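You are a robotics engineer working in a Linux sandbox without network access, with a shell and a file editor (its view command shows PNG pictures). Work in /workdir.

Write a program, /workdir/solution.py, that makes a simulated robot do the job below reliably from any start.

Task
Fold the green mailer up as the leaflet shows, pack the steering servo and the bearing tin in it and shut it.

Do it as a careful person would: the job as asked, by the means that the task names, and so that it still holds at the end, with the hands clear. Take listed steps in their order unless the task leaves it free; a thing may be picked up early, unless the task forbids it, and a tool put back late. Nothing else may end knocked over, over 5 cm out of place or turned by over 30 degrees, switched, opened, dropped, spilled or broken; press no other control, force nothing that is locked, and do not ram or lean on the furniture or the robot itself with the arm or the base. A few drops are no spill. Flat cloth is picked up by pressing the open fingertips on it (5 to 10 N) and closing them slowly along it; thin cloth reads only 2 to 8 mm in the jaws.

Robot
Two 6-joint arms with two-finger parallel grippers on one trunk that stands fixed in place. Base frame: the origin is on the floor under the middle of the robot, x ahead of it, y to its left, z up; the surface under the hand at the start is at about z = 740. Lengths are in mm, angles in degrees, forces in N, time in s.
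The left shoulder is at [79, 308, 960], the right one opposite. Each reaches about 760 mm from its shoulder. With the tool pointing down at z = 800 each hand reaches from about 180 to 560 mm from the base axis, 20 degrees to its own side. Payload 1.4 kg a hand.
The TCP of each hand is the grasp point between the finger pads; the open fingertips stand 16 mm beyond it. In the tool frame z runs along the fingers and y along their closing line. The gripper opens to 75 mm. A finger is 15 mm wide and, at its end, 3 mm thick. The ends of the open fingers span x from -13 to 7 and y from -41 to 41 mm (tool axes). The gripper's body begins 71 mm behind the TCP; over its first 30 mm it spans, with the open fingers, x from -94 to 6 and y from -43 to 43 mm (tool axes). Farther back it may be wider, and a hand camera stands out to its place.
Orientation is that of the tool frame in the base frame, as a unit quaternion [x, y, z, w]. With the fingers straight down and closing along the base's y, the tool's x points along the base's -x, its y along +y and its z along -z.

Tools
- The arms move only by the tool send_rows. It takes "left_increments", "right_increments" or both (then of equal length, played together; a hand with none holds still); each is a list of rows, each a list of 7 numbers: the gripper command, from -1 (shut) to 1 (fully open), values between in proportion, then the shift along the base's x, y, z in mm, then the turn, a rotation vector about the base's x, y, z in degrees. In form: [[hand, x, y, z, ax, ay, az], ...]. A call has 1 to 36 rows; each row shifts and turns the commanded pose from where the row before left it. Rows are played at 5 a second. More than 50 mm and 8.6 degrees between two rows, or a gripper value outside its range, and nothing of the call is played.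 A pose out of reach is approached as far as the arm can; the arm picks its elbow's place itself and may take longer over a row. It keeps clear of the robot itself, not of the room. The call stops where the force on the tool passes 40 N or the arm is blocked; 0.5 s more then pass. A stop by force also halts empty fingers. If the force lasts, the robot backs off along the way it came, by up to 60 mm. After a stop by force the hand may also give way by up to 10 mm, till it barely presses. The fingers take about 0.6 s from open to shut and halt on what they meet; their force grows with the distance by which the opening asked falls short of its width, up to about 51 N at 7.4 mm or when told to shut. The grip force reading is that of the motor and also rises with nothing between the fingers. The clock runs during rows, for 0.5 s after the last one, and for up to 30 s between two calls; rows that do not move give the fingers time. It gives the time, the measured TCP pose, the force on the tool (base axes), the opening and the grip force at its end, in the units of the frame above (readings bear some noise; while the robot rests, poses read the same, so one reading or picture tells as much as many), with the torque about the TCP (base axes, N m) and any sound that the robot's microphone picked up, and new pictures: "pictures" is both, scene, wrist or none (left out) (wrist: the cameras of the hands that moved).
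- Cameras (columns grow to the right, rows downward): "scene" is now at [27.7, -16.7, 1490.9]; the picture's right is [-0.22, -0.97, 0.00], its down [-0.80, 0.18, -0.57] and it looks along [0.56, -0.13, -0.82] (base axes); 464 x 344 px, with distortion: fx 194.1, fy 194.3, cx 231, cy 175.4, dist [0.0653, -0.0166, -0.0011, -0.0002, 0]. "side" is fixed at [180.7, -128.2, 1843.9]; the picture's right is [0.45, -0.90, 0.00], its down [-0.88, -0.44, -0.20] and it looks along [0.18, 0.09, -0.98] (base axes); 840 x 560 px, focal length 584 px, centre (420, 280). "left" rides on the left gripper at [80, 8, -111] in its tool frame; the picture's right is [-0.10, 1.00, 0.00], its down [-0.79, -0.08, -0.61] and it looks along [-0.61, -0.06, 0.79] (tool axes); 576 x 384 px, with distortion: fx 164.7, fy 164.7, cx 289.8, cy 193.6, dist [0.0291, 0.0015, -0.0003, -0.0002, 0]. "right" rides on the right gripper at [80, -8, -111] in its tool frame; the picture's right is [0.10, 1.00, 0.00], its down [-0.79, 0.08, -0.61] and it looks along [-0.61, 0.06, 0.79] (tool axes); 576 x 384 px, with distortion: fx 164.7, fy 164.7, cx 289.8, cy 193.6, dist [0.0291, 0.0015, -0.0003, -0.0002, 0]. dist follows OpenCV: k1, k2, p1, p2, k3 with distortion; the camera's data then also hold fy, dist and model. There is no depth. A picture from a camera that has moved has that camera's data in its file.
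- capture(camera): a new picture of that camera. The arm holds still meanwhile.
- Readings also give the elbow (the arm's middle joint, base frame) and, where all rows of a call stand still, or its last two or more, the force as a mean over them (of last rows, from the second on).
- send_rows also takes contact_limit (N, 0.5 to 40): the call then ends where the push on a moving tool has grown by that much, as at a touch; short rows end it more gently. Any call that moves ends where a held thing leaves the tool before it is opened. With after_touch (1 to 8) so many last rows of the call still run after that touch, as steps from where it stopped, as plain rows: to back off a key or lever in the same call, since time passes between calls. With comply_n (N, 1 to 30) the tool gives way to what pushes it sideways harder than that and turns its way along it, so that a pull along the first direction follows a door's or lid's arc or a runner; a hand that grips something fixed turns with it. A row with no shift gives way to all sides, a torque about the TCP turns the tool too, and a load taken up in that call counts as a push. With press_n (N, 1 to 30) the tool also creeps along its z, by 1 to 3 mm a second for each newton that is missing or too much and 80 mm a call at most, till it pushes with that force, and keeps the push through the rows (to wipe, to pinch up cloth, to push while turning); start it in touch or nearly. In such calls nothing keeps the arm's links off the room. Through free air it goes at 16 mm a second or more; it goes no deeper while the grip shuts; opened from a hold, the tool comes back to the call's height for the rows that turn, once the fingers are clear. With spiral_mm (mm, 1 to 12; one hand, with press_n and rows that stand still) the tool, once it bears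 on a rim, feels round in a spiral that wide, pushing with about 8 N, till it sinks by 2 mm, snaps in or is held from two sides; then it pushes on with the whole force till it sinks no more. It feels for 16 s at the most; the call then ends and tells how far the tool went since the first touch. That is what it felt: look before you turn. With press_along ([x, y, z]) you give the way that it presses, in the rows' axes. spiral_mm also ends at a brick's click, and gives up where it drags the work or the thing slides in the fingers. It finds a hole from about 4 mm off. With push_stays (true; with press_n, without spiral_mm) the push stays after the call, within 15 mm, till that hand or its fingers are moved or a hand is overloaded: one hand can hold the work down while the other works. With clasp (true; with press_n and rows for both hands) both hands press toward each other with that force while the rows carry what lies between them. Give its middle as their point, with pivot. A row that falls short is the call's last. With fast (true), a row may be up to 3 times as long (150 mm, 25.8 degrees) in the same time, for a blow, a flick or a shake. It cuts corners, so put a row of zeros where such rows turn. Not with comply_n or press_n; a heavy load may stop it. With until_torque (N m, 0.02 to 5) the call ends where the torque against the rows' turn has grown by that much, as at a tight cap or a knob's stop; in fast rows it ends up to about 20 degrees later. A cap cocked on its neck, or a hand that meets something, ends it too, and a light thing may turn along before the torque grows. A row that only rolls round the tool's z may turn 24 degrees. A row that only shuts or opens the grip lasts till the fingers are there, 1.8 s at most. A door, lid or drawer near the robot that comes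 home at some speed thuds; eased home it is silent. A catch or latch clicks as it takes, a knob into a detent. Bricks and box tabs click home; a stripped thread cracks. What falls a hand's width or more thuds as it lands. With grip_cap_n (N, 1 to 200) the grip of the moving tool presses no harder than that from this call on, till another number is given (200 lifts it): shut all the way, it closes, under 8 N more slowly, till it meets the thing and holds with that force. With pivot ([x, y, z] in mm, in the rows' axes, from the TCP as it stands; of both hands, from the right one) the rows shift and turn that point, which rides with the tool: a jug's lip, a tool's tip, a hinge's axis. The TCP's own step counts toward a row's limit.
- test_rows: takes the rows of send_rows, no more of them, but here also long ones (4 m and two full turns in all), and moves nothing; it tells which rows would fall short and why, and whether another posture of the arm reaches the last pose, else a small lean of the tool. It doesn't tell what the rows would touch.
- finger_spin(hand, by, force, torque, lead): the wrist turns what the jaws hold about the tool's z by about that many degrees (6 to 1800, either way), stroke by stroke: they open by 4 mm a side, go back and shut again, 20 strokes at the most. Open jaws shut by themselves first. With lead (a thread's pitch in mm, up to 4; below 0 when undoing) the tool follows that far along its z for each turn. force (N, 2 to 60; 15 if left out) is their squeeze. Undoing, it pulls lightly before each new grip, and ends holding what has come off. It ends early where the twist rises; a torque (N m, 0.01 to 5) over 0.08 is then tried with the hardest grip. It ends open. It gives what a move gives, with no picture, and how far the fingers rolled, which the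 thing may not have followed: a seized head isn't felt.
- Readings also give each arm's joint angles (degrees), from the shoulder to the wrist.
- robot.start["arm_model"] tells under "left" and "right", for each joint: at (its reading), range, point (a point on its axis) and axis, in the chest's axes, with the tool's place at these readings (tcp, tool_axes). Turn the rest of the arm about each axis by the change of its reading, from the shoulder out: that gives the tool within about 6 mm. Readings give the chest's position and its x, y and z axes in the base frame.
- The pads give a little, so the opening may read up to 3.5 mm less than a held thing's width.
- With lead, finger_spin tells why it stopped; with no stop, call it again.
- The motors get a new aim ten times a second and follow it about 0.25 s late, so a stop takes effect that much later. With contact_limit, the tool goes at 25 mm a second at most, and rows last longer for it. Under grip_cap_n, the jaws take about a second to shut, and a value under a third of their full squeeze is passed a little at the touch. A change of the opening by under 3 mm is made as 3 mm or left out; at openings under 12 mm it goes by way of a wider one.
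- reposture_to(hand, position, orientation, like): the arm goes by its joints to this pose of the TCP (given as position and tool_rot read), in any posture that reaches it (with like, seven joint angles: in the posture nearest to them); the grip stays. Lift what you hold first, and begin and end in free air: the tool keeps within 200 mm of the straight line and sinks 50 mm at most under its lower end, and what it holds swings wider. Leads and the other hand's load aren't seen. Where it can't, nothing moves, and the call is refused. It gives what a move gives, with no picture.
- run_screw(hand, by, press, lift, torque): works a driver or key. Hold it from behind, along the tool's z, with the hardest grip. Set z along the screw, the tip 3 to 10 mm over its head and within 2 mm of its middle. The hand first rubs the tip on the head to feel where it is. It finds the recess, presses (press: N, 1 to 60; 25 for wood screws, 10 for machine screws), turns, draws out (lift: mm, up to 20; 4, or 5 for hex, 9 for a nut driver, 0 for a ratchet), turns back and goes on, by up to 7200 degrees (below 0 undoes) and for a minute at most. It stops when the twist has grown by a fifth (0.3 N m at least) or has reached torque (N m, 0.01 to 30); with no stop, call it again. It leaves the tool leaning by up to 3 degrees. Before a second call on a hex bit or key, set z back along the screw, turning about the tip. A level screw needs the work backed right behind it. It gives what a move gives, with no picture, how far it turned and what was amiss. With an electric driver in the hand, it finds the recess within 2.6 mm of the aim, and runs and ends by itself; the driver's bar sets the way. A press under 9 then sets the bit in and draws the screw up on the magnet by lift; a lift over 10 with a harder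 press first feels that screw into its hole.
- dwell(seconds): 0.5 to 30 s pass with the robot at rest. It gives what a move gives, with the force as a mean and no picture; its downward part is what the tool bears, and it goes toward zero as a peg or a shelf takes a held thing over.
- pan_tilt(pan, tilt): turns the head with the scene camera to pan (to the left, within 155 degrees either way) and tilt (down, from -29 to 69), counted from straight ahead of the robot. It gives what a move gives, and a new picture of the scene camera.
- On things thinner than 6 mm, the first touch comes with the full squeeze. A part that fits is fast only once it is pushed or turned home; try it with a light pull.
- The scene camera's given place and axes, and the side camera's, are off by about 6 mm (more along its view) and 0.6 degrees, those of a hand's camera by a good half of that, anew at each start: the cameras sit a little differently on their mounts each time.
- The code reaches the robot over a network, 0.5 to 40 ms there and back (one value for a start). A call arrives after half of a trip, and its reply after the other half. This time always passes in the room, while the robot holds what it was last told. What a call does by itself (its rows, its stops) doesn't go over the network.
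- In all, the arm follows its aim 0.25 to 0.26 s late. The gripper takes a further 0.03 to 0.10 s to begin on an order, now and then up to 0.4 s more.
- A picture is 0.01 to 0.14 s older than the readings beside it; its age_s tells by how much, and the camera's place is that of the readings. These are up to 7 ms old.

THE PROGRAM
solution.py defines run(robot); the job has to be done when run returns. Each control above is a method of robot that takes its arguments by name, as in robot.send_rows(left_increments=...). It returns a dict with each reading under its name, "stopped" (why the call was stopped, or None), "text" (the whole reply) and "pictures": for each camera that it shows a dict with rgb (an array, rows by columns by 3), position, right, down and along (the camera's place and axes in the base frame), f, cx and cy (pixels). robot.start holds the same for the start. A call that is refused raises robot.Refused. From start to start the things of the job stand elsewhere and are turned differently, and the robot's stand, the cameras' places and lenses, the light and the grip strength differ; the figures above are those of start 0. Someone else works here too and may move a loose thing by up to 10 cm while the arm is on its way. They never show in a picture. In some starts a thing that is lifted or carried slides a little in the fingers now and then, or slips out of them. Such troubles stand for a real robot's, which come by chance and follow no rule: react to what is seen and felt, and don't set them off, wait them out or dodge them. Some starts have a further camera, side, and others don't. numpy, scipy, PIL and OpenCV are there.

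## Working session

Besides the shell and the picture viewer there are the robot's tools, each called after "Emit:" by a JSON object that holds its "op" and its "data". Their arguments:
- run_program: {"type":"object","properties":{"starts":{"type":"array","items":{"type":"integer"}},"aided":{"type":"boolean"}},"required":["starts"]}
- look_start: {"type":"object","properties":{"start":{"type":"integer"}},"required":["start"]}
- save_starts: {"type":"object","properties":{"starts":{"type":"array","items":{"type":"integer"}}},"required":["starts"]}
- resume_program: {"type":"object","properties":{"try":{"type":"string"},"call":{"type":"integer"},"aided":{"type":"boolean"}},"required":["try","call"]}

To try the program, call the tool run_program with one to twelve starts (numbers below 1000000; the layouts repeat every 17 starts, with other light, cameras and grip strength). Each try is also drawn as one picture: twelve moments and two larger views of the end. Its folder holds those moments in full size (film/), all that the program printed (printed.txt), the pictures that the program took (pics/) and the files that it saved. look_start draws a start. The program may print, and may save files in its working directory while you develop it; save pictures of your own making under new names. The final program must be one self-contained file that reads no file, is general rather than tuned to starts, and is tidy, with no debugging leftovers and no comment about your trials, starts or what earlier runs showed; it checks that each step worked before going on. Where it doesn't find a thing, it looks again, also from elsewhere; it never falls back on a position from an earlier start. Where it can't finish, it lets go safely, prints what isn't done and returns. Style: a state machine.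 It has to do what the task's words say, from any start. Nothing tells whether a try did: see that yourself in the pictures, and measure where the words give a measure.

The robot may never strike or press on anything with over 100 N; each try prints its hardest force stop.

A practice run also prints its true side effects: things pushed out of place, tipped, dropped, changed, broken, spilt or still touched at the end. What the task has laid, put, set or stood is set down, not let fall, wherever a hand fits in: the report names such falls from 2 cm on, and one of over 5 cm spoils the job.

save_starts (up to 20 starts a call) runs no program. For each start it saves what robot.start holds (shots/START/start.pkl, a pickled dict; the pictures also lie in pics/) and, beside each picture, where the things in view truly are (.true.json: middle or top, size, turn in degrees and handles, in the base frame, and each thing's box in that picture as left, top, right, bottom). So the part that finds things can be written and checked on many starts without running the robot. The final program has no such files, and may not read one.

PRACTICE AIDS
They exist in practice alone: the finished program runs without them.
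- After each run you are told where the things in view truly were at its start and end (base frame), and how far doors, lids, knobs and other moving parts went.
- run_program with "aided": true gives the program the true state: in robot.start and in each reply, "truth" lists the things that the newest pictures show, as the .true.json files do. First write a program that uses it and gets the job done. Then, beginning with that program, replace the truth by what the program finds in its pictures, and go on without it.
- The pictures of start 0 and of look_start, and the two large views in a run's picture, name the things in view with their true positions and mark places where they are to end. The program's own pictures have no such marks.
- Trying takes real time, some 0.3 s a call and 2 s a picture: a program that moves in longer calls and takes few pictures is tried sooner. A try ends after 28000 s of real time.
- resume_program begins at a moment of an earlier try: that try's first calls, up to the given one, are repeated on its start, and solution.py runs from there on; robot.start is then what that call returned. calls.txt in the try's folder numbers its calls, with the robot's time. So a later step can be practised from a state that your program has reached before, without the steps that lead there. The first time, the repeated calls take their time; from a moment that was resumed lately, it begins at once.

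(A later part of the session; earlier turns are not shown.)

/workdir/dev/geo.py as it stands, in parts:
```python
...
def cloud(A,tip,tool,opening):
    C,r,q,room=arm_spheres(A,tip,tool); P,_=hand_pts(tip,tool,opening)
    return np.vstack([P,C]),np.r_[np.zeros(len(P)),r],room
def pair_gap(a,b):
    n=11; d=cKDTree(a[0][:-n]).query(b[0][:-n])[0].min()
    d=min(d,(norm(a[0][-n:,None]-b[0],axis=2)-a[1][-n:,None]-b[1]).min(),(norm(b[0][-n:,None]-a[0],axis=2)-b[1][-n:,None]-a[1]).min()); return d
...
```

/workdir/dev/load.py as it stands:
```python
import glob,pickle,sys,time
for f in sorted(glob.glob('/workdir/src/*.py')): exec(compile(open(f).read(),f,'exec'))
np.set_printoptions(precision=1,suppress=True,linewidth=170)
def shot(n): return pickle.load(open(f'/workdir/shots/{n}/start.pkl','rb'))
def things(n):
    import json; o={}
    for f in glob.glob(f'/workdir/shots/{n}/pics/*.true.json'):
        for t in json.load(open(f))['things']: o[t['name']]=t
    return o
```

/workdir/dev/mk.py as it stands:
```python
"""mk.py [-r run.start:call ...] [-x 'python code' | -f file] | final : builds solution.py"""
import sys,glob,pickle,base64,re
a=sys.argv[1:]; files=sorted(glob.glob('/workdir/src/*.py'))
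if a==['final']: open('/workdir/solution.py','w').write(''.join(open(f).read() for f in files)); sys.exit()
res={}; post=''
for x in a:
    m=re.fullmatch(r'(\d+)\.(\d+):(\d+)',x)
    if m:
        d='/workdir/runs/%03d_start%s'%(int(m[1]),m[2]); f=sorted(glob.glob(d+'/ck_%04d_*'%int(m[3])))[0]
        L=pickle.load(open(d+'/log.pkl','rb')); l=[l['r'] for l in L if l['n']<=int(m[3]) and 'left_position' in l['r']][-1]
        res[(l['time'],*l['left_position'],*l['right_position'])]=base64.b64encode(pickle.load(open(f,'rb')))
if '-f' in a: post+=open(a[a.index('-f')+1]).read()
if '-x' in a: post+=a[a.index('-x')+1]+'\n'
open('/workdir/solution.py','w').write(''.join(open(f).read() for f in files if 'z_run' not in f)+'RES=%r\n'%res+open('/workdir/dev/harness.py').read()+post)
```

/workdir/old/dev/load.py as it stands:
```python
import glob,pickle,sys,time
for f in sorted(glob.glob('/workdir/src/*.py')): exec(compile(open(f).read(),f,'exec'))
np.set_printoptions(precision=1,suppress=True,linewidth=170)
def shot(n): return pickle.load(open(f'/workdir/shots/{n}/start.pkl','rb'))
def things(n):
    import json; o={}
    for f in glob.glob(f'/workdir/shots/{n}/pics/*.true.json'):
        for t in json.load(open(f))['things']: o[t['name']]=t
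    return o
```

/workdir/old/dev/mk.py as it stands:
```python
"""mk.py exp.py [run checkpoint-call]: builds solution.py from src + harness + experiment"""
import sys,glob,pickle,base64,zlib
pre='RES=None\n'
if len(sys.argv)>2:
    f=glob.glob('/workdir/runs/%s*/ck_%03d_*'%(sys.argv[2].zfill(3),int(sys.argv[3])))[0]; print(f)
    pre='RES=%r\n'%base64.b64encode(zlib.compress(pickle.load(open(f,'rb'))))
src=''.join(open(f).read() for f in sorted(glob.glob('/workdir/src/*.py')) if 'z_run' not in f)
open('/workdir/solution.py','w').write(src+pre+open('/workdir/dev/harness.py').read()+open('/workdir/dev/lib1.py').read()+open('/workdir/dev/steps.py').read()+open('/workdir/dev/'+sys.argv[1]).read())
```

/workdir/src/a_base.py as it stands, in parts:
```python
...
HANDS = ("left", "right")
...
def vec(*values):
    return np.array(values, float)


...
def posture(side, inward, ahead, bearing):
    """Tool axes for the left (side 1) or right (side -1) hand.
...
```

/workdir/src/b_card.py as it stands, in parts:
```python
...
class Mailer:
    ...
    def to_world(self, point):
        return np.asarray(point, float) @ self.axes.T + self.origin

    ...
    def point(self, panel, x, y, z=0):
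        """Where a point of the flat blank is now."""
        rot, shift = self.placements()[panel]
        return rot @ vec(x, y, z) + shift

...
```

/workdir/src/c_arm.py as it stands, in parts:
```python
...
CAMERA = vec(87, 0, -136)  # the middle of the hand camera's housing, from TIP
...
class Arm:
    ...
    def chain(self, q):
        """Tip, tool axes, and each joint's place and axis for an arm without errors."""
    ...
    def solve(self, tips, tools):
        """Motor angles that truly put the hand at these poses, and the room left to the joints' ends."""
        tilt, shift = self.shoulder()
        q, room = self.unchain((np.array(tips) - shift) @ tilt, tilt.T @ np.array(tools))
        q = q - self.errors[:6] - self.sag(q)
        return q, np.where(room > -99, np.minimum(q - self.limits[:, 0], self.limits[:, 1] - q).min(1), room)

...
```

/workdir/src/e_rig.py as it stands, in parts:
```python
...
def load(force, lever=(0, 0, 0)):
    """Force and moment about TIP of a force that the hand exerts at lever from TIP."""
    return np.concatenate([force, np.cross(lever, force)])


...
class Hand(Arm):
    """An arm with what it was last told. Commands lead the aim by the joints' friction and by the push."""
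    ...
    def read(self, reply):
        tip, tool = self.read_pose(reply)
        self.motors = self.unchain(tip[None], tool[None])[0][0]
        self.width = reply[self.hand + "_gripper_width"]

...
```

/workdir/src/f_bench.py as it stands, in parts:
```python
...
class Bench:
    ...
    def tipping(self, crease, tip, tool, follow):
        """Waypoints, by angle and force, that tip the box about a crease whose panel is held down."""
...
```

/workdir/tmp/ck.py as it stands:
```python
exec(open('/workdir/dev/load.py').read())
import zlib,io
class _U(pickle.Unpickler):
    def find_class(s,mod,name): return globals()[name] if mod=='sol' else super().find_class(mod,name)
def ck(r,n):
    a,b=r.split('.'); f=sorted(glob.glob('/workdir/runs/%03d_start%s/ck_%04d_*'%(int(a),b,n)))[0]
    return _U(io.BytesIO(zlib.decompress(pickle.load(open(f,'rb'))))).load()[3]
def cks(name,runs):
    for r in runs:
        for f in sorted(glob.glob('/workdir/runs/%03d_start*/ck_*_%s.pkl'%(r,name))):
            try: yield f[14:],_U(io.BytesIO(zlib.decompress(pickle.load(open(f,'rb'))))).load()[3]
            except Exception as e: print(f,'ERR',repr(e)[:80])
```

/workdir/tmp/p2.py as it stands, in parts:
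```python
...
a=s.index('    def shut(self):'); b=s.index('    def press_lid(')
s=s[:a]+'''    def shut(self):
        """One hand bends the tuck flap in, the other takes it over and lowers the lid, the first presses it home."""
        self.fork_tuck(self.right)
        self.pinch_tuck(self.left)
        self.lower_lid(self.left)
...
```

Emit:
{"op": "resume_program", "data": {"try": "085_start1001", "call": 363, "aided": true}}

```text
start 1001: the program ran to its end; ended at 855 s after 36 calls; force stops 0; side effects: none; picture: runs/091_start1001/film.png
truly, at the start (base frame, mm): green mailer middle [364.0, -44.0, 741.0], turned -73.0 degrees; steering servo middle [481.0, 223.0, 750.0], turned -75.0 degrees; green mailer inside top [367.0, -43.0, 743.0], turned -73.0 degrees; bearing tin middle [467.0, -410.0, 748.0], turned -74.0 degrees; green mailer right front ear middle [318.0, -175.0, 741.0], turned to -0.0 degrees (shut 90.0, open 0.0); green mailer right outer wall middle [400.0, -159.0, 741.0], turned to -0.0 degrees (shut 90.0, open 0.0); green mailer right wall top middle [409.0, -191.0, 741.0], turned to 0.0 degrees (shut 90.0, open 0.0); green mailer right inner wall middle [419.0, -221.0, 741.0], turned to 0.0 degrees (shut 90.0, open 0.0); green mailer front wall middle [284.0, -69.0, 741.0], turned to 0.0 degrees (shut 90.0, open 0.0); green mailer right back ear middle [475.0, -126.0, 741.0], turned to 0.0 degrees (shut 90.0, open 0.0); green mailer back wall middle [443.0, -19.0, 741.0], turned to -0.0 degrees (shut 90.0, open 0.0); green mailer right lid wing middle [552.0, -91.0, 741.0], turned to 0.0 degrees (shut 90.0, open 0.0); green mailer left front ear middle [252.0, 37.0, 741.0], turned to -0.0 degrees (shut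 90.0, open 0.0); green mailer lid middle [521.0, 5.0, 741.0], turned to -0.0 degrees (shut 90.0, open 0.0); green mailer left outer wall middle [328.0, 71.0, 741.0], turned to -0.0 degrees (shut 90.0, open 0.0); green mailer left back ear middle [409.0, 86.0, 741.0], turned to 0.0 degrees (shut 90.0, open 0.0)
truly, at the end (base frame, mm): green mailer middle [395.0, -11.0, 741.0], turned -90.0 degrees; steering servo middle [404.0, 435.0, 750.0], turned 0.0 degrees; green mailer inside top [399.0, -11.0, 743.0], turned -90.0 degrees; bearing tin middle [467.0, -410.0, 748.0], turned -74.0 degrees; green mailer right lid wing middle [443.0, -112.0, 853.0], turned to 1.3 degrees (shut 90.0, open 0.0); green mailer left lid wing middle [444.0, 90.0, 853.0], turned to 0.9 degrees (shut 90.0, open 0.0); green mailer left wall top middle [395.0, 77.0, 801.0], turned to 83.7 degrees (shut 90.0, open 0.0); green mailer right wall top middle [394.0, -99.0, 801.0], turned to 78.8 degrees (shut 90.0, open 0.0); green mailer right back ear middle [425.0, -99.0, 770.0], turned to 89.5 degrees (shut 90.0, open 0.0); green mailer left outer wall middle [395.0, 80.0, 771.0], turned to 89.5 degrees (shut 90.0, open 0.0); green mailer left front ear middle [364.0, 77.0, 770.0], turned to 89.5 degrees (shut 90.0, open 0.0); green mailer right outer wall middle [394.0, -102.0, 771.0], turned to 89.6 degrees (shut 90.0, open 0.0); green mailer left inner wall middle [395.0, 73.0, 772.0], turned to 95.5 degrees (shut 90.0, open 0.0); green mailer right inner wall middle [394.0, -95.0, 773.0], turned to 100.4 degrees (shut 90.0, open 0.0); green mailer left back ear middle [426.0, 76.0, 770.0], turned to 89.5 degrees (shut 90.0, open 0.0); green mailer right front ear middle [363.0, -99.0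, 770.0], turned to 89.5 degrees (shut 90.0, open 0.0)
truly, parts that move: green mailer right front ear turns from 90 (shut) to 0 (open) degrees: -0 at the start, -9.5 to 141.6 on the way, 89.5 at the end; green mailer right outer wall turns from 90 (shut) to 0 (open) degrees: -0 at the start, -0 to 90.4 on the way, 89.6 at the end; green mailer right wall top turns from 90 (shut) to 0 (open) degrees: 0 at the start, 0 to 80.4 on the way, 78.8 at the end; green mailer right inner wall turns from 90 (shut) to 0 (open) degrees: 0 at the start, 0 to 112.7 on the way, 100.4 at the end; green mailer front wall turns from 90 (shut) to 0 (open) degrees: 0 at the start, 0 to 139.4 on the way, 88.9 at the end; green mailer right back ear turns from 90 (shut) to 0 (open) degrees: 0 at the start, -10.7 to 134.2 on the way, 89.5 at the end; green mailer back wall turns from 90 (shut) to 0 (open) degrees: -0 at the start, -0 to 89.1 on the way, 89.1 at the end; green mailer right lid wing turns from 90 (shut) to 0 (open) degrees: 0 at the start, 0 to 2.7 on the way, 1.3 at the end
399 END fold_wing
```

```bash
cd /workdir; d=$(ls -d runs/* | tail -1); echo $d; cat $d/log.txt | cut -c1-300
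```

```text
runs/091_start1001
363 make_side left
     (392,-3) -89 e(-0,1) -0.4  oL=21(-0)
    392 heard click, click
     (395,-10) -91 e(-0,0) -0.9  oL=90(+0) tL=84(-3) iL=96(+4) feL=90(+0) beL=90(+0)
399 END fold_wing
```

```bash
cd /workdir; cat > tmp/t22.py <<'E'
exec(open('/workdir/tmp/ck.py').read()); exec(open('/workdir/dev/geo.py').read())
from collections import defaultdict
st=shot(1006); res=defaultdict(list)
def gaps(d):
    O=pickle.load(open(d+'/obs.pkl','rb')); cur={}
    H={h:Hand(h,st) for h in HANDS}; L={l['n']:l for l in pickle.load(open(d+'/log.pkl','rb'))}
    for o in O:
        if o[0]!='cmd': continue
        _,n,h,aim,c,*_=o; tip,tool=[p[0] for p in H[h].chain(c[None])[:2]]
        cur[h]=(tip,tool,L[n]['r'].get(h+'_gripper_width',0) if n in L else 0)
        if len(cur)==2 and norm(cur['left'][0]-cur['right'][0])<300:
            yield n,L[n]['at'] if n in L else '',pair_gap(*[cloud(H[k],*cur[k]) for k in HANDS]),h
if __name__=='__main__':
  for pat in sys.argv[1:]:
    for d in sorted(glob.glob('/workdir/runs/%s'%pat)):
        best={}
        for n,at,g,h in gaps(d):
            k='>'.join([a for a in at.split('>') if a not in('go_','settle')][-2:])
            if g<best.get(k,(99,))[0]: best[k]=(g,n)
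        for k,v in best.items(): res[k].append(round(v[0]))
  for k,v in sorted(res.items(),key=lambda kv:min(kv[1])):
    if min(v)<45: print(k,v)
E
OMP_NUM_THREADS=1 python3 tmp/t22.py '090*'; echo; OMP_NUM_THREADS=1 python3 tmp/t22.py '091*'; echo;  OMP_NUM_THREADS=1 python3 tmp/t22.py '078*' '085*'
```

```text
make_side>roll_side [44]
make_side>click_side [44]

spin [24, 33, 24, 31, 86, 25, 40, 90, 34, 29, 14, 29]
spin>descend [44, 55, 48, 51, 70, 31, 64, 75, 44, 56, 35, 48]
make_side>roll_side [47, 53, 49, 46, 51, 48, 54, 48, 49, 57, 36, 46]
make_side>click_side [50, 58, 52, 49, 56, 51, 56, 51, 50, 61, 37, 49]
spin>approach [76, 77, 62, 69, 82, 39, 80, 90, 70, 70, 47, 69]
```

```bash
cd /workdir; cat > tmp/t23.py <<'E'
__name__='x'; exec(open('/workdir/tmp/t22.py').read())
for d in sorted(glob.glob('/workdir/runs/078*'))[:5]+sorted(glob.glob('/workdir/runs/085*'))+glob.glob('/workdir/runs/091*'):
    print(d[14:],[(n,h[0],round(g)) for n,at,g,h in gaps(d) if 'crack_side' in at])
H={h:Hand(h,st) for h in HANDS}
print('x89',pair_gap(cloud(H['left'],vec(320,7,950),posture(1,0,0,0),75),cloud(H['right'],vec(320,-120,1005),posture(-1,0,0,0),75)))
O=pickle.load(open('/workdir/runs/085_start1001/obs.pkl','rb')); cur={}
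for o in O:
    if o[0]=='cmd' and 363<o[1]<380:
        _,n,h,aim,c,hd,push,fn,k=o; tip,tool=[p[0] for p in H[h].chain(c[None])[:2]]; pl=H[h].chain(c[None])[2][0]
        print(n,h,fn,k,'tip',tip,'z',tool[:,2],'cam',tip+tool@CAMERA,'wrist',pl[4],'elbow',pl[2],'q',c)
E
OMP_NUM_THREADS=1 python3 tmp/t23.py; python3 - <<'E'
import cv2,numpy as np
d='/workdir/runs/083_start1001/pics/'
ims=[cv2.imread(d+f+'.png') for f in ('393_scene','414_scene')]
cv2.imwrite('/workdir/tmp/a.png',np.vstack([np.hstack([cv2.resize(i[60:260,110:350],None,fx=2.4,fy=2.4) for i in ims]),np.hstack([cv2.imread(d+f+'.png') for f in ('394_left','397_left')])]))
E
```

```text
078_start51 [(314, 'l', 92), (316, 'l', 162), (317, 'r', 169), (318, 'l', 221), (356, 'r', 79), (358, 'r', 166), (359, 'l', 177), (360, 'r', 226)]
078_start52 [(343, 'l', 82), (345, 'l', 169), (346, 'r', 175), (347, 'l', 225), (383, 'r', 88), (385, 'r', 166), (386, 'l', 175), (387, 'r', 225)]
078_start53 [(348, 'l', 65), (350, 'l', 163), (351, 'r', 175), (352, 'l', 219), (389, 'r', 83), (391, 'r', 162), (392, 'l', 176)]
078_start54 [(335, 'l', 74), (337, 'l', 164), (338, 'r', 176), (339, 'l', 226), (379, 'r', 83), (381, 'r', 155), (382, 'l', 171), (383, 'r', 222)]
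078_start55 [(307, 'l', 76), (309, 'l', 168), (310, 'r', 178), (311, 'l', 226), (350, 'r', 79), (352, 'r', 154), (353, 'l', 171), (354, 'r', 219)]
085_start1001 [(330, 'l', 85), (332, 'l', 159), (333, 'r', 182), (334, 'l', 233), (378, 'r', 62), (380, 'r', 144), (381, 'l', 160), (382, 'r', 213)]
085_start1006 [(355, 'l', 73), (357, 'l', 161), (358, 'r', 174), (359, 'l', 225), (397, 'r', 83), (399, 'r', 158), (400, 'l', 172), (401, 'r', 221)]
091_start1001 [(375, 'r', 49), (377, 'r', 138), (378, 'l', 145), (379, 'r', 212)]
x89 24.68382662013738
364 left go_ 11 tip [376.9 125.5 818.3] z [ 0.4 -0.7 -0.6] cam [246.1 171.3 901. ] wrist [368.1 267.7 954.1] elbow [ 169.8  288.4 1207.9] q [  6.   20.1 144.7 -23.3  51.2  51.7]
366 left go_ 6 tip [385.6 124.3 746. ] z [ 0.4 -0.7 -0.6] cam [252.6 170.4 825.1] wrist [373.1 266.9 881.2] elbow [ 250.5  279.7 1160.4] q [  6.   40.6 142.8 -43.5  51.2  51.7]
367 left press 1 tip [385.7 124.3 746.1] z [ 0.4 -0.7 -0.6] cam [252.7 170.4 825.2] wrist [373.2 266.9 881.3] elbow [ 250.5  279.7 1160.4] q [  6.   40.6 142.8 -43.5  51.2  51.7]
368 left press 2 tip [388.1 131.8 756.3] z [ 0.5 -0.7 -0.6] cam [252.1 174.4 832. ] wrist [368.7 273.7 891.4] elbow [ 241.7  284.4 1167.9] q [  4.9  38.  144.6 -44.2  51.6  51.7]
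369 left press 2 tip [401.5 130.6 762.1] z [ 0.5 -0.7 -0.6] cam [262.7 173.5 832.6] wrist [377.1 273.  895.9] elbow [ 241.7  284.4 1167.9] q [  4.9  38.  142.9 -44.6  51.6  51.7]
370 left press 2 tip [377.  128.7 746.6] z [ 0.4 -0.7 -0.6] cam [244.9 176.  826.5] wrist [365.8 273.9 879.1] elbow [ 250.9  283.6 1160.4] q [  4.9  40.6 144.6 -44.6  49.7  51.7]
371 left press 2 tip [387.3 126.9 749.6] z [ 0.4 -0.7 -0.6] cam [255.3 175.3 828.9] wrist [376.6 273.  881.2] elbow [ 250.9  283.6 1160.4] q [  4.9  40.6 142.1 -42.3  49.2  51.7]
372 left go_ 6 tip [360.6 142.3 703.7] z [ 0.4 -0.6 -0.7] cam [237.1 177.4 801.6] wrist [361.9 274.2 850.3] elbow [ 268.1  282.1 1144.2] q [  4.9  45.7 143.1 -40.   54.9  49.1]
373 right go_ 17 tip [332.  -59.4 845.5] z [ 0.2  0.5 -0.8] cam [ 319.2 -205.4  913.3] wrist [ 326.5  -98.9 1038.3] elbow [ 101.8 -268.4 1221.9] q [ 37.    7.1 129.6  15.1  70.8 -51.3]
374 right go_ 6 tip [332.3 -46.4 815.9] z [ 0.2  0.5 -0.8] cam [ 319.6 -192.6  883.1] wrist [ 326.1  -85.9 1008.8] elbow [ 121.2 -250.7 1217.3] q [ 38.8  12.8 131.1   7.2  71.5 -49.6]
375 right descend 1 tip [331.  -47.5 815.1] z [ 0.2  0.5 -0.8] cam [ 318.7 -193.4  883.1] wrist [ 325.9  -86.1 1008.2] elbow [ 121.2 -250.7 1217.3] q [ 38.8  12.9 131.1   7.6  71.5 -49.6]
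376 right descend 2 tip [331.8 -46.9 827.3] z [ 0.2  0.5 -0.8] cam [ 318.  -194.   892.4] wrist [ 322.4  -88.9 1019.5] elbow [ 112.3 -257.9 1219.6] q [ 38.8  10.3 131.6   8.   71.5 -49.6]
377 right go_ 10 tip [337.  -24.9 793.1] z [ 0.2  0.5 -0.8] cam [ 323.5 -172.1  858. ] wrist [327.6 -66.3 985.7] elbow [ 140.4 -229.7 1209.2] q [ 41.1  19.2 130.    0.1  72.4 -47.3]
378 right go_ 21 tip [325.2  64.1 870.8] z [ 0.2 -0.  -1. ] cam [ 306.6  -21.  1006.7] wrist [ 307.8  143.4 1052. ] elbow [ 162.9 -115.7 1141.9] q [ 60.8  46.4  61.7  67.2  99.5 -33.9]
```

View /workdir/tmp/a.png

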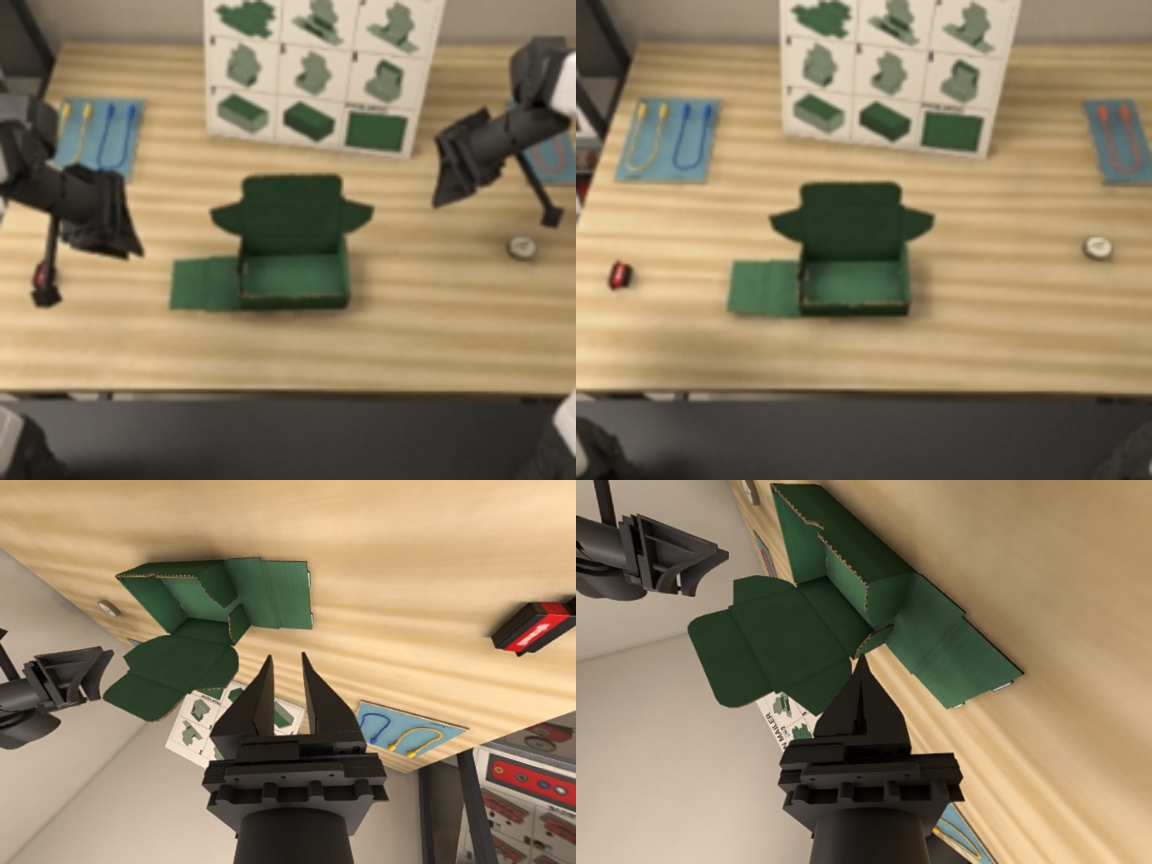

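```bash
cd /workdir; sed -i 's/return lean(s,hand,43,36,-27)/return lean(s,hand,33,36,-27)/' solution.py; grep -c "hand,33,36" solution.py
```

```text
1
```

Emit:
{"op": "resume_program", "data": {"try": "085_start1001", "call": 363, "aided": true}}

```text
start 1001: the program ran to its end; ended at 860 s after 42 calls; force stops 0; side effects: none; picture: runs/092_start1001/film.png
truly, at the start (base frame, mm): green mailer middle [364.0, -44.0, 741.0], turned -73.0 degrees; steering servo middle [481.0, 223.0, 750.0], turned -75.0 degrees; green mailer inside top [367.0, -43.0, 743.0], turned -73.0 degrees; bearing tin middle [467.0, -410.0, 748.0], turned -74.0 degrees; green mailer right front ear middle [318.0, -175.0, 741.0], turned to -0.0 degrees (shut 90.0, open 0.0); green mailer right outer wall middle [400.0, -159.0, 741.0], turned to -0.0 degrees (shut 90.0, open 0.0); green mailer right wall top middle [409.0, -191.0, 741.0], turned to 0.0 degrees (shut 90.0, open 0.0); green mailer right inner wall middle [419.0, -221.0, 741.0], turned to 0.0 degrees (shut 90.0, open 0.0); green mailer front wall middle [284.0, -69.0, 741.0], turned to 0.0 degrees (shut 90.0, open 0.0); green mailer right back ear middle [475.0, -126.0, 741.0], turned to 0.0 degrees (shut 90.0, open 0.0); green mailer back wall middle [443.0, -19.0, 741.0], turned to -0.0 degrees (shut 90.0, open 0.0); green mailer right lid wing middle [552.0, -91.0, 741.0], turned to 0.0 degrees (shut 90.0, open 0.0); green mailer left front ear middle [252.0, 37.0, 741.0], turned to -0.0 degrees (shut 90.0, open 0.0); green mailer lid middle [521.0, 5.0, 741.0], turned to -0.0 degrees (shut 90.0, open 0.0); green mailer left outer wall middle [328.0, 71.0, 741.0], turned to -0.0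 degrees (shut 90.0, open 0.0); green mailer left back ear middle [409.0, 86.0, 741.0], turned to 0.0 degrees (shut 90.0, open 0.0)
truly, at the end (base frame, mm): green mailer middle [395.0, -12.0, 741.0], turned -90.0 degrees; steering servo middle [404.0, 435.0, 750.0], turned 0.0 degrees; green mailer inside top [399.0, -12.0, 743.0], turned -90.0 degrees; bearing tin middle [467.0, -410.0, 748.0], turned -74.0 degrees; green mailer right lid wing middle [444.0, -113.0, 853.0], turned to 1.3 degrees (shut 90.0, open 0.0); green mailer left lid wing middle [444.0, 89.0, 853.0], turned to 0.4 degrees (shut 90.0, open 0.0); green mailer left wall top middle [395.0, 75.0, 801.0], turned to 83.2 degrees (shut 90.0, open 0.0); green mailer right wall top middle [395.0, -100.0, 801.0], turned to 79.0 degrees (shut 90.0, open 0.0); green mailer right back ear middle [426.0, -100.0, 770.0], turned to 89.5 degrees (shut 90.0, open 0.0); green mailer left outer wall middle [395.0, 79.0, 771.0], turned to 89.6 degrees (shut 90.0, open 0.0); green mailer right outer wall middle [395.0, -103.0, 771.0], turned to 89.6 degrees (shut 90.0, open 0.0); green mailer left front ear middle [364.0, 75.0, 770.0], turned to 89.5 degrees (shut 90.0, open 0.0); green mailer right inner wall middle [395.0, -96.0, 773.0], turned to 100.2 degrees (shut 90.0, open 0.0); green mailer left inner wall middle [395.0, 72.0, 772.0], turned to 96.0 degrees (shut 90.0, open 0.0); green mailer left back ear middle [425.0, 75.0, 770.0], turned to 89.5 degrees (shut 90.0, open 0.0); green mailer lid middle [444.0, -12.0, 853.0], turned to 7.2 degrees (shut 90.0, open 0.0)
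truly, parts that move: green mailer right front ear turns from 90 (shut) to 0 (open) degrees: -0 at the start, -0 to -0 on the way, -0 at the end; green mailer right outer wall turns from 90 (shut) to 0 (open) degrees: -0 at the start, -0 to 89.6 on the way, 89.6 at the end; green mailer right wall top turns from 90 (shut) to 0 (open) degrees: 0 at the start, 0 to 79.2 on the way, 79 at the end; green mailer right inner wall turns from 90 (shut) to 0 (open) degrees: 0 at the start, 0 to 100.2 on the way, 100.2 at the end; green mailer front wall turns from 90 (shut) to 0 (open) degrees: 0 at the start, 0 to 88.9 on the way, 88.9 at the end; green mailer right back ear turns from 90 (shut) to 0 (open) degrees: 0 at the start, 0 to 89.5 on the way, 89.5 at the end; green mailer back wall turns from 90 (shut) to 0 (open) degrees: -0 at the start, -0 to 89.2 on the way, 89.2 at the end; green mailer right lid wing turns from 90 (shut) to 0 (open) degrees: 0 at the start, 0 to 1.4 on the way, 1.3 at the end
405 END fold_wing
```

```bash
cd /workdir; d=$(ls -d runs/* | tail -1); echo $d; cat $d/log.txt | cut -c1-300
```

```text
runs/092_start1001
363 make_side left
     (394,-5) -89 e(-0,0) -0.5  oL=21(-0)
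    398 heard click, click
     (395,-12) -90 e(0,0) -0.4  oL=90(+0) tL=83(-2) iL=96(+3) feL=90(+0) beL=90(+0)
405 END fold_wing
```

```bash
cd /workdir; cat > solution.py <<'E'
def run(robot):
    s=robot.start
    print({k:v for k,v in s.items() if k not in('pictures','text','truth','arm_model')})
    r=robot.capture(camera='scene')
    for h in ('left','right'):
        for ax in range(3):
            for sg in (1,-1):
                row=[1,0,0,0,0,0,0]; row[1+ax]=5*sg
                print(h,ax,sg,robot.test_rows(**{h+'_increments':[row]*12})['text'][:110])
E
```

```text
(no output)
```

Emit:
{"op": "resume_program", "data": {"try": "083_start1001", "call": 369}}

```text
start 1001: the program ran to its end; ended at 789 s after 13 calls; force stops 0; side effects: px mailer front is still touched; px mailer left side is still touched; picture: runs/093_start1001/film.png
truly, at the start (base frame, mm): green mailer middle [364.0, -44.0, 741.0], turned -73.0 degrees; steering servo middle [481.0, 223.0, 750.0], turned -75.0 degrees; green mailer inside top [367.0, -43.0, 743.0], turned -73.0 degrees; bearing tin middle [467.0, -410.0, 748.0], turned -74.0 degrees; green mailer right front ear middle [318.0, -175.0, 741.0], turned to -0.0 degrees (shut 90.0, open 0.0); green mailer right outer wall middle [400.0, -159.0, 741.0], turned to -0.0 degrees (shut 90.0, open 0.0); green mailer right wall top middle [409.0, -191.0, 741.0], turned to 0.0 degrees (shut 90.0, open 0.0); green mailer right inner wall middle [419.0, -221.0, 741.0], turned to 0.0 degrees (shut 90.0, open 0.0); green mailer front wall middle [284.0, -69.0, 741.0], turned to 0.0 degrees (shut 90.0, open 0.0); green mailer right back ear middle [475.0, -126.0, 741.0], turned to 0.0 degrees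 (shut 90.0, open 0.0); green mailer back wall middle [443.0, -19.0, 741.0], turned to -0.0 degrees (shut 90.0, open 0.0); green mailer right lid wing middle [552.0, -91.0, 741.0], turned to 0.0 degrees (shut 90.0, open 0.0); green mailer left front ear middle [252.0, 37.0, 741.0], turned to -0.0 degrees (shut 90.0, open 0.0); green mailer lid middle [521.0, 5.0, 741.0], turned to -0.0 degrees (shut 90.0, open 0.0); green mailer left outer wall middle [328.0, 71.0, 741.0], turned to -0.0 degrees (shut 90.0, open 0.0); green mailer left back ear middle [409.0, 86.0, 741.0], turned to 0.0 degrees (shut 90.0, open 0.0)
truly, at the end (base frame, mm): green mailer middle [397.0, 20.0, 799.0], turned -89.0 degrees; steering servo middle [403.0, 434.0, 750.0], turned -1.0 degrees; green mailer inside top [401.0, 21.0, 800.0], turned -89.0 degrees; bearing tin middle [467.0, -410.0, 748.0], turned -74.0 degrees; green mailer left wall top middle [395.0, 153.0, 741.0], turned to 0.4 degrees (shut 90.0, open 0.0); green mailer left outer wall middle [396.0, 120.0, 741.0], turned to 39.1 degrees (shut 90.0, open 0.0); green mailer left front ear middle [363.0, 108.0, 766.0], turned to 85.1 degrees (shut 90.0, open 0.0); green mailer right front ear middle [365.0, -30.0, 877.0], turned to 89.4 degrees (shut 90.0, open 0.0); green mailer left inner wall middle [395.0, 185.0, 742.0], turned to 0.1 degrees (shut 90.0, open 0.0); green mailer left back ear middle [427.0, 109.0, 764.0], turned to 82.7 degrees (shut 90.0, open 0.0); green mailer front wall middle [341.0, 37.0, 821.0], turned to 85.7 degrees (shut 90.0, open 0.0); green mailer right wall top middle [397.0, -11.0, 900.0], turned to 81.0 degrees (shut 90.0, open 0.0); green mailer right inner wall middle [398.0, -26.0,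 876.0], turned to 98.2 degrees (shut 90.0, open 0.0); green mailer right outer wall middle [398.0, -32.0, 879.0], turned to 89.6 degrees (shut 90.0, open 0.0); green mailer right back ear middle [429.0, -29.0, 877.0], turned to 89.5 degrees (shut 90.0, open 0.0); green mailer left lid wing middle [452.0, 170.0, 822.0], turned to 1.1 degrees (shut 90.0, open 0.0)
truly, parts that move: green mailer right front ear turns from 90 (shut) to 0 (open) degrees: -0 at the start, -13.7 to 140.5 on the way, 89.4 at the end; green mailer right outer wall turns from 90 (shut) to 0 (open) degrees: -0 at the start, -0 to 90.4 on the way, 89.6 at the end; green mailer right wall top turns from 90 (shut) to 0 (open) degrees: 0 at the start, 0 to 82.5 on the way, 81 at the end; green mailer right inner wall turns from 90 (shut) to 0 (open) degrees: 0 at the start, 0 to 111.4 on the way, 98.2 at the end; green mailer front wall turns from 90 (shut) to 0 (open) degrees: 0 at the start, 0 to 141.4 on the way, 85.7 at the end; green mailer right back ear turns from 90 (shut) to 0 (open) degrees: 0 at the start, -11.4 to 137.4 on the way, 89.5 at the end; green mailer back wall turns from 90 (shut) to 0 (open) degrees: -0 at the start, -0 to 90.5 on the way, 87.9 at the end; green mailer right lid wing turns from 90 (shut) to 0 (open) degrees: 0 at the start, 0 to 2.7 on the way, 1.4 at the end
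{'stopped': None, 'time': 788.9, 'left_position': [373.9, 135.9, 748.7], 'left_tool_rot': [-0.235, 0.86, -0.437, 0.124], 'left_wrist_force': [-1.3, 1.3, 11.4], 'left_wrist_torque': [-0.07, -0.03, 0.06], 'left_gripper_width': 0.0, 'left_grasp_force': 39.5, 'left_joint angles': [5.3, 42.8, 0.0, 142.4, -44.4, 49.3, 50.9], 'left_elbow': [259.1, 281.9, 1154.1], 'right_position': [326.8, 40.2, 882.0], 'right_tool_rot': [0.731, -0.677, 0.083, -0.03], 'right_wrist_force': [-2.8, -9.8, -4.8], 'right_wrist_torque': [-0.36, 0.09, 0.0], 'right_gripper_width': 2.5, 'right_grasp_force': 57.0, 'right_joint angles': [59.1, 45.5, 0.0, 64.9, 68.1, 100.1, -35.4], 'right_elbow': [167.0, -120.8, 1144.9], 'right hand out of reach, approached as far as the arm can': 'row 19 (row 19: the arm would meet the other arm; short by 3.0 mm and 1.0 degrees)', "right joints allow a turn about the tool's z of": [160.0, -80.0], 'chest position': [-0.3, 0.1, 960.0], 'chest axes': [[1.0, 0.0, 0.0001], [0.0, 1.0, 0.0001], [-0.0001, -0.0001, 1.0]], 'head pan, tilt': [0.0, 62.1]}
left 0 1 every row is in reach
left 0 -1 left hand would fall short: row 5, 6, 10, 11, 12 (row 5: the arm would meet the other arm; short by 5.0 mm and
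left 1 1 every row is in reach
left 1 -1 left hand would fall short: row 1, 2, 3, 4, 5, 6, 7, 8, 9, 10, 11, 12 (row 1: the arm would meet the other arm
left 2 1 every row is in reach
left 2 -1 left hand would fall short: row 2, 3, 4, 5, 6, 7, 8, 9, 10, 11, 12 (row 2: the arm would meet the other arm; s
right 0 1 every row is in reach
right 0 -1 right hand would fall short: row 2, 3, 4, 7, 8, 9 (row 2: the arm would meet the other arm; short by 5.0 mm an
right 1 1 right hand would fall short: row 1, 2, 3, 4, 5, 6, 7, 8, 9, 10, 11, 12 (row 1: the arm would meet the other ar
right 1 -1 every row is in reach
right 2 1 right hand would fall short: row 2, 3, 4, 5, 6, 7, 8, 9, 10, 11, 12 (row 2: the arm would meet the other arm; 
right 2 -1 every row is in reach
```

```bash
cd /workdir; python3 dev/mk.py final; d=$(ls -d runs/* | tail -1); echo $d; cat $d/printed.txt | cut -c1-1500; ls $d/pics | tail -4; python3 - <<'E'
import pickle
L={l['n']:l for l in pickle.load(open('/workdir/runs/085_start1001/log.pkl','rb'))}
print({k:v for k,v in L[378]['r'].items() if 'position' in k or 'joint a' in k or 'force' in k})
E
```

```text
runs/093_start1001
{'stopped': None, 'time': 788.9, 'left_position': [373.9, 135.9, 748.7], 'left_tool_rot': [-0.235, 0.86, -0.437, 0.124], 'left_wrist_force': [-1.3, 1.3, 11.4], 'left_wrist_torque': [-0.07, -0.03, 0.06], 'left_gripper_width': 0.0, 'left_grasp_force': 39.5, 'left_joint angles': [5.3, 42.8, 0.0, 142.4, -44.4, 49.3, 50.9], 'left_elbow': [259.1, 281.9, 1154.1], 'right_position': [326.8, 40.2, 882.0], 'right_tool_rot': [0.731, -0.677, 0.083, -0.03], 'right_wrist_force': [-2.8, -9.8, -4.8], 'right_wrist_torque': [-0.36, 0.09, 0.0], 'right_gripper_width': 2.5, 'right_grasp_force': 57.0, 'right_joint angles': [59.1, 45.5, 0.0, 64.9, 68.1, 100.1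, -35.4], 'right_elbow': [167.0, -120.8, 1144.9], 'right hand out of reach, approached as far as the arm can': 'row 19 (row 19: the arm would meet the other arm; short by 3.0 mm and 1.0 degrees)', "right joints allow a turn about the tool's z of": [160.0, -80.0], 'chest position': [-0.3, 0.1, 960.0], 'chest axes': [[1.0, 0.0, 0.0001], [0.0, 1.0, 0.0001], [-0.0001, -0.0001, 1.0]], 'head pan, tilt': [0.0, 62.1]}
left 0 1 every row is in reach
left 0 -1 left hand would fall short: row 5, 6, 10, 11, 12 (row 5: the arm would meet the other arm; short by 5.0 mm and
left 1 1 every row is in reach
left 1 -1 left hand would fall short: row 1, 2, 3, 4, 5, 6, 7, 8, 9, 10, 11, 12 (row 1: the arm would meet the other arm
left 2 1 every row is in reach
left 2 -1 left hand would fall short: row 2, 3, 4, 5, 6, 7, 8, 9, 10, 11, 12 (row 2: the arm would meet the other arm; s
right 0 1 every row is in reach
right 0 -1 right hand would fall short: row 2, 3, 4, 7, 8, 9 (row 2: the arm would meet the other arm; short by 5.0 mm an
right 1 1 right hand would fall short: row 1, 2, 3, 4, 5, 6, 7, 8, 9, 10, 11, 12 (row 1: the arm would meet the other ar
right 1 -1 every row is in reach
right 2 1 right hand would fall short: row 2, 3, 4, 5, 6, 7, 8, 9, 10, 11, 12 (row 2: the arm would meet the other arm; 
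right 2 -1 every row is in reach
419_scene.json
419_scene.png
{'left_position': [374.1, 137.7, 749.8], 'left_wrist_force': [-1.4, 0.6, 10.9], 'left_mean force': [-1.57, 0.49, 11.4], 'left_grasp_force': 43.0, 'left_joint angles': [4.9, 43.0, 0.0, 142.7, -45.2, 48.9, 51.1], 'right_position': [321.6, 40.8, 883.1], 'right_wrist_force': [-2.8, -10.6, -4.7], 'right_mean force': [-2.46, -9.38, -4.13], 'right_grasp_force': 57.3, 'right_joint angles': [59.8, 46.0, 0.0, 64.0, 69.6, 100.4, -34.5], 'chest position': [-0.3, -0.0, 960.0]}
```

```bash
cd /workdir; cat > tmp/t24.py <<'E'
exec(open('/workdir/tmp/ck.py').read())
job=ck('85.1001',363); m=job.mailer; hand,holder=job.left,job.right
tool=job.lean(holder,30,6,90); grip=m.point('front',47,20-113,1.5); w=job.tipping('outerL',grip,tool,0.8)(47,2)
q=holder.solve([w.tip],[w.tool])[0]; P=holder.chain(q)[2][0]
for lean in ((50,36,-27),(43,36,-27),(33,36,-27),(58,36,-27),(50,42,-27),(46,36,-27)):
    q=hand.solve([m.to_world([-128,-10,3])],[job.lean(hand,*lean)])[0]; Q=hand.chain(q)[2][0]
    fa=np.linspace(Q[2],Q[3],20)
    print(lean,'elbow',Q[2],'j4',Q[3],'to elbow',norm(P[3:]-Q[2],axis=1),'to forearm',norm(P[3:,None]-fa,axis=2).min(1))
E
OMP_NUM_THREADS=1 python3 tmp/t24.py
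python3 dev/mk.py 85.1001:363 -x "
STOP=lambda job: job.state[0]=='fold_wing' or job.tries['recover',]>=4
def patch(job):
    for h in job.hands: h.sent=h.sent[:2]
    lean=Bench.lean; left=[2]
    def l2(s,hand,*a):
        if a==(50,36,-27): return lean(s,hand,57,36,-27)
        return lean(s,hand,*a)
    Bench.lean=l2
    fs=Rig.fall_short
    def f2(s,reply,rows): say('    short',TAP.n,[v for k,v in reply.items() if 'out of reach' in k]); return fs(s,reply,rows)
    Rig.fall_short=f2
"
```

```text
(50, 36, -27) elbow [ 254.   281.2 1157.5] j4 [291.8 277.5 908.1] to elbow [189.8 188.6 234.2] to forearm [185.3 149.8 179.9]
(43, 36, -27) elbow [ 236.6  272.  1170.7] j4 [282.7 264.6 922.8] to elbow [188.1 195.6 239.5] to forearm [178.  142.5 169.7]
(33, 36, -27) elbow [ 213.   260.4 1184.9] j4 [273.8 244.6 940.5] to elbow [189.9 207.1 248.2] to forearm [168.5 131.6 153.8]
(58, 36, -27) elbow [ 273.6  291.9 1139.1] j4 [305.1 290.6 888.8] to elbow [195.2 182.7 229.2] to forearm [194.5 158.  191. ]
(50, 42, -27) elbow [ 257.7  276.3 1153.7] j4 [271.2 274.6 901.8] to elbow [183.7 181.6 227.4] to forearm [180.9 148.2 178. ]
(46, 36, -27) elbow [ 244.   275.9 1165.4] j4 [286.3 270.3 916.7] to elbow [188.5 192.5 237.1] to forearm [181.  145.7 174.1]
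```

Emit:
{"op": "resume_program", "data": {"try": "085_start1001", "call": 363, "aided": true}}

```text
start 1001: the program ran to its end; ended at 854 s after 34 calls; force stops 0; side effects: none; picture: runs/094_start1001/film.png
truly, at the start (base frame, mm): green mailer middle [364.0, -44.0, 741.0], turned -73.0 degrees; steering servo middle [481.0, 223.0, 750.0], turned -75.0 degrees; green mailer inside top [367.0, -43.0, 743.0], turned -73.0 degrees; bearing tin middle [467.0, -410.0, 748.0], turned -74.0 degrees; green mailer right front ear middle [318.0, -175.0, 741.0], turned to -0.0 degrees (shut 90.0, open 0.0); green mailer right outer wall middle [400.0, -159.0, 741.0], turned to -0.0 degrees (shut 90.0, open 0.0); green mailer right wall top middle [409.0, -191.0, 741.0], turned to 0.0 degrees (shut 90.0, open 0.0); green mailer right inner wall middle [419.0, -221.0, 741.0], turned to 0.0 degrees (shut 90.0, open 0.0); green mailer front wall middle [284.0, -69.0, 741.0], turned to 0.0 degrees (shut 90.0, open 0.0); green mailer right back ear middle [475.0, -126.0, 741.0], turned to 0.0 degrees (shut 90.0, open 0.0); green mailer back wall middle [443.0, -19.0, 741.0], turned to -0.0 degrees (shut 90.0, open 0.0); green mailer right lid wing middle [552.0, -91.0, 741.0], turned to 0.0 degrees (shut 90.0, open 0.0); green mailer left front ear middle [252.0, 37.0, 741.0], turned to -0.0 degrees (shut 90.0, open 0.0); green mailer lid middle [521.0, 5.0, 741.0], turned to -0.0 degrees (shut 90.0, open 0.0); green mailer left outer wall middle [328.0, 71.0, 741.0], turned to -0.0 degrees (shut 90.0, open 0.0); green mailer left back ear middle [409.0, 86.0, 741.0], turned to 0.0 degrees (shut 90.0, open 0.0)
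truly, at the end (base frame, mm): green mailer middle [394.0, -11.0, 741.0], turned -90.0 degrees; steering servo middle [404.0, 435.0, 750.0], turned 0.0 degrees; green mailer inside top [398.0, -11.0, 743.0], turned -90.0 degrees; bearing tin middle [467.0, -410.0, 748.0], turned -74.0 degrees; green mailer right lid wing middle [442.0, -112.0, 853.0], turned to 1.3 degrees (shut 90.0, open 0.0); green mailer left lid wing middle [443.0, 90.0, 853.0], turned to 0.8 degrees (shut 90.0, open 0.0); green mailer left wall top middle [394.0, 77.0, 801.0], turned to 83.1 degrees (shut 90.0, open 0.0); green mailer right wall top middle [394.0, -98.0, 801.0], turned to 78.9 degrees (shut 90.0, open 0.0); green mailer left outer wall middle [394.0, 81.0, 771.0], turned to 89.6 degrees (shut 90.0, open 0.0); green mailer left front ear middle [363.0, 77.0, 770.0], turned to 89.5 degrees (shut 90.0, open 0.0); green mailer right outer wall middle [394.0, -101.0, 771.0], turned to 89.6 degrees (shut 90.0, open 0.0); green mailer left inner wall middle [394.0, 73.0, 772.0], turned to 96.2 degrees (shut 90.0, open 0.0); green mailer right inner wall middle [394.0, -94.0, 773.0], turned to 100.2 degrees (shut 90.0, open 0.0); green mailer left back ear middle [425.0, 77.0, 770.0], turned to 89.5 degrees (shut 90.0, open 0.0); green mailer lid middle [443.0, -11.0, 853.0], turned to 7.1 degrees (shut 90.0, open 0.0); green mailer tuck flap middle [434.0, -11.0, 930.0], turned to 0.8 degrees (shut 90.0, open 0.0)
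truly, parts that move: green mailer right front ear turns from 90 (shut) to 0 (open) degrees: -0 at the start, -0 to -0 on the way, -0 at the end; green mailer right outer wall turns from 90 (shut) to 0 (open) degrees: -0 at the start, -0 to 89.6 on the way, 89.6 at the end; green mailer right wall top turns from 90 (shut) to 0 (open) degrees: 0 at the start, 0 to 79.2 on the way, 78.9 at the end; green mailer right inner wall turns from 90 (shut) to 0 (open) degrees: 0 at the start, 0 to 100.2 on the way, 100.2 at the end; green mailer front wall turns from 90 (shut) to 0 (open) degrees: 0 at the start, 0 to 89 on the way, 89 at the end; green mailer right back ear turns from 90 (shut) to 0 (open) degrees: 0 at the start, 0 to 89.5 on the way, 89.5 at the end; green mailer back wall turns from 90 (shut) to 0 (open) degrees: -0 at the start, -0 to 89.2 on the way, 89.2 at the end; green mailer right lid wing turns from 90 (shut) to 0 (open) degrees: 0 at the start, 0 to 1.4 on the way, 1.3 at the end
397 END fold_wing
```

```bash
cd /workdir; d=$(ls -d runs/* | tail -1); echo $d; cat $d/log.txt | cut -c1-300
```

```text
runs/094_start1001
363 make_side left
     (391,-3) -89 e(0,0) -0.5  oL=21(-1)
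    390 heard click, click
     (394,-10) -91 e(0,1) -0.7  oL=90(+0) tL=83(-2) iL=96(+3) feL=90(+0) beL=90(+0)
397 END fold_wing
```

```bash
cd /workdir; python3 dev/mk.py 85.1001:363 -x "
STOP=lambda job: job.state[0]=='fold_wing' or job.tries['recover',]>=4
def patch(job):
    for h in job.hands: h.sent=h.sent[:2]
    tp=Bench.tipping
    Bench.tipping=lambda s,c,tip,tool,follow: tp(s,c,tip,tool,0.98)
    fs=Rig.fall_short
    def f2(s,reply,rows): say('    short',TAP.n,[v for k,v in reply.items() if 'out of reach' in k]); return fs(s,reply,rows)
    Rig.fall_short=f2
"
```

```text
(no output)
```

Emit:
{"op": "resume_program", "data": {"try": "085_start1001", "call": 363, "aided": true}}

```text
start 1001: the program ran to its end; ended at 862 s after 44 calls; force stops 0; side effects: none; picture: runs/095_start1001/film.png
truly, at the start (base frame, mm): green mailer middle [364.0, -44.0, 741.0], turned -73.0 degrees; steering servo middle [481.0, 223.0, 750.0], turned -75.0 degrees; green mailer inside top [367.0, -43.0, 743.0], turned -73.0 degrees; bearing tin middle [467.0, -410.0, 748.0], turned -74.0 degrees; green mailer right front ear middle [318.0, -175.0, 741.0], turned to -0.0 degrees (shut 90.0, open 0.0); green mailer right outer wall middle [400.0, -159.0, 741.0], turned to -0.0 degrees (shut 90.0, open 0.0); green mailer right wall top middle [409.0, -191.0, 741.0], turned to 0.0 degrees (shut 90.0, open 0.0); green mailer right inner wall middle [419.0, -221.0, 741.0], turned to 0.0 degrees (shut 90.0, open 0.0); green mailer front wall middle [284.0, -69.0, 741.0], turned to 0.0 degrees (shut 90.0, open 0.0); green mailer right back ear middle [475.0, -126.0, 741.0], turned to 0.0 degrees (shut 90.0, open 0.0); green mailer back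 wall middle [443.0, -19.0, 741.0], turned to -0.0 degrees (shut 90.0, open 0.0); green mailer right lid wing middle [552.0, -91.0, 741.0], turned to 0.0 degrees (shut 90.0, open 0.0); green mailer left front ear middle [252.0, 37.0, 741.0], turned to -0.0 degrees (shut 90.0, open 0.0); green mailer lid middle [521.0, 5.0, 741.0], turned to -0.0 degrees (shut 90.0, open 0.0); green mailer left outer wall middle [328.0, 71.0, 741.0], turned to -0.0 degrees (shut 90.0, open 0.0); green mailer left back ear middle [409.0, 86.0, 741.0], turned to 0.0 degrees (shut 90.0, open 0.0)
truly, at the end (base frame, mm): green mailer middle [391.0, -14.0, 741.0], turned -90.0 degrees; steering servo middle [404.0, 435.0, 750.0], turned 0.0 degrees; green mailer inside top [395.0, -14.0, 743.0], turned -90.0 degrees; bearing tin middle [467.0, -410.0, 748.0], turned -74.0 degrees; green mailer right lid wing middle [439.0, -115.0, 853.0], turned to 1.3 degrees (shut 90.0, open 0.0); green mailer left lid wing middle [440.0, 87.0, 853.0], turned to 0.2 degrees (shut 90.0, open 0.0); green mailer left wall top middle [391.0, 74.0, 801.0], turned to 85.1 degrees (shut 90.0, open 0.0); green mailer right wall top middle [390.0, -101.0, 801.0], turned to 78.7 degrees (shut 90.0, open 0.0); green mailer left outer wall middle [391.0, 77.0, 771.0], turned to 89.5 degrees (shut 90.0, open 0.0); green mailer left front ear middle [360.0, 74.0, 770.0], turned to 89.5 degrees (shut 90.0, open 0.0); green mailer right outer wall middle [390.0, -105.0, 771.0], turned to 89.6 degrees (shut 90.0, open 0.0); green mailer left inner wall middle [391.0, 70.0, 772.0], turned to 94.2 degrees (shut 90.0, open 0.0); green mailer right inner wall middle [390.0, -98.0, 773.0], turned to 100.4 degrees (shut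 90.0, open 0.0); green mailer left back ear middle [422.0, 74.0, 770.0], turned to 89.5 degrees (shut 90.0, open 0.0); green mailer lid middle [440.0, -14.0, 853.0], turned to 7.4 degrees (shut 90.0, open 0.0); green mailer tuck flap middle [430.0, -14.0, 930.0], turned to 0.8 degrees (shut 90.0, open 0.0)
truly, parts that move: green mailer right front ear turns from 90 (shut) to 0 (open) degrees: -0 at the start, -0 to -0 on the way, -0 at the end; green mailer right outer wall turns from 90 (shut) to 0 (open) degrees: -0 at the start, -0 to 89.6 on the way, 89.6 at the end; green mailer right wall top turns from 90 (shut) to 0 (open) degrees: 0 at the start, 0 to 79.2 on the way, 78.7 at the end; green mailer right inner wall turns from 90 (shut) to 0 (open) degrees: 0 at the start, 0 to 100.4 on the way, 100.4 at the end; green mailer front wall turns from 90 (shut) to 0 (open) degrees: 0 at the start, 0 to 88.9 on the way, 88.9 at the end; green mailer right back ear turns from 90 (shut) to 0 (open) degrees: 0 at the start, 0 to 89.5 on the way, 89.5 at the end; green mailer back wall turns from 90 (shut) to 0 (open) degrees: -0 at the start, -0 to 89.2 on the way, 89.2 at the end; green mailer right lid wing turns from 90 (shut) to 0 (open) degrees: 0 at the start, 0 to 1.4 on the way, 1.3 at the end
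407 END fold_wing
```

```bash
cd /workdir; d=$(ls -d runs/* | tail -1); echo $d; cat $d/log.txt | cut -c1-300
```

```text
runs/095_start1001
363 make_side left
    short 381 ['row 19 (row 19: the arm would meet the other arm; short by 6.0 mm and 2.0 degrees)']
    short 382 ['row 1 (row 1: the arm would meet the other arm; short by 5.0 mm and 2.0 degrees)']
    short 383 ['row 1 (row 1: the arm would meet the other arm; short by 5.0 mm and 2.0 degrees)']
     (390,-10) -90 e(0,-0) -0.2  oL=22(+0)
    400 heard click, click
     (391,-13) -91 e(0,1) -0.8  oL=90(+0) tL=85(-4) iL=94(+5) feL=90(+0) beL=90(+0)
407 END fold_wing
```

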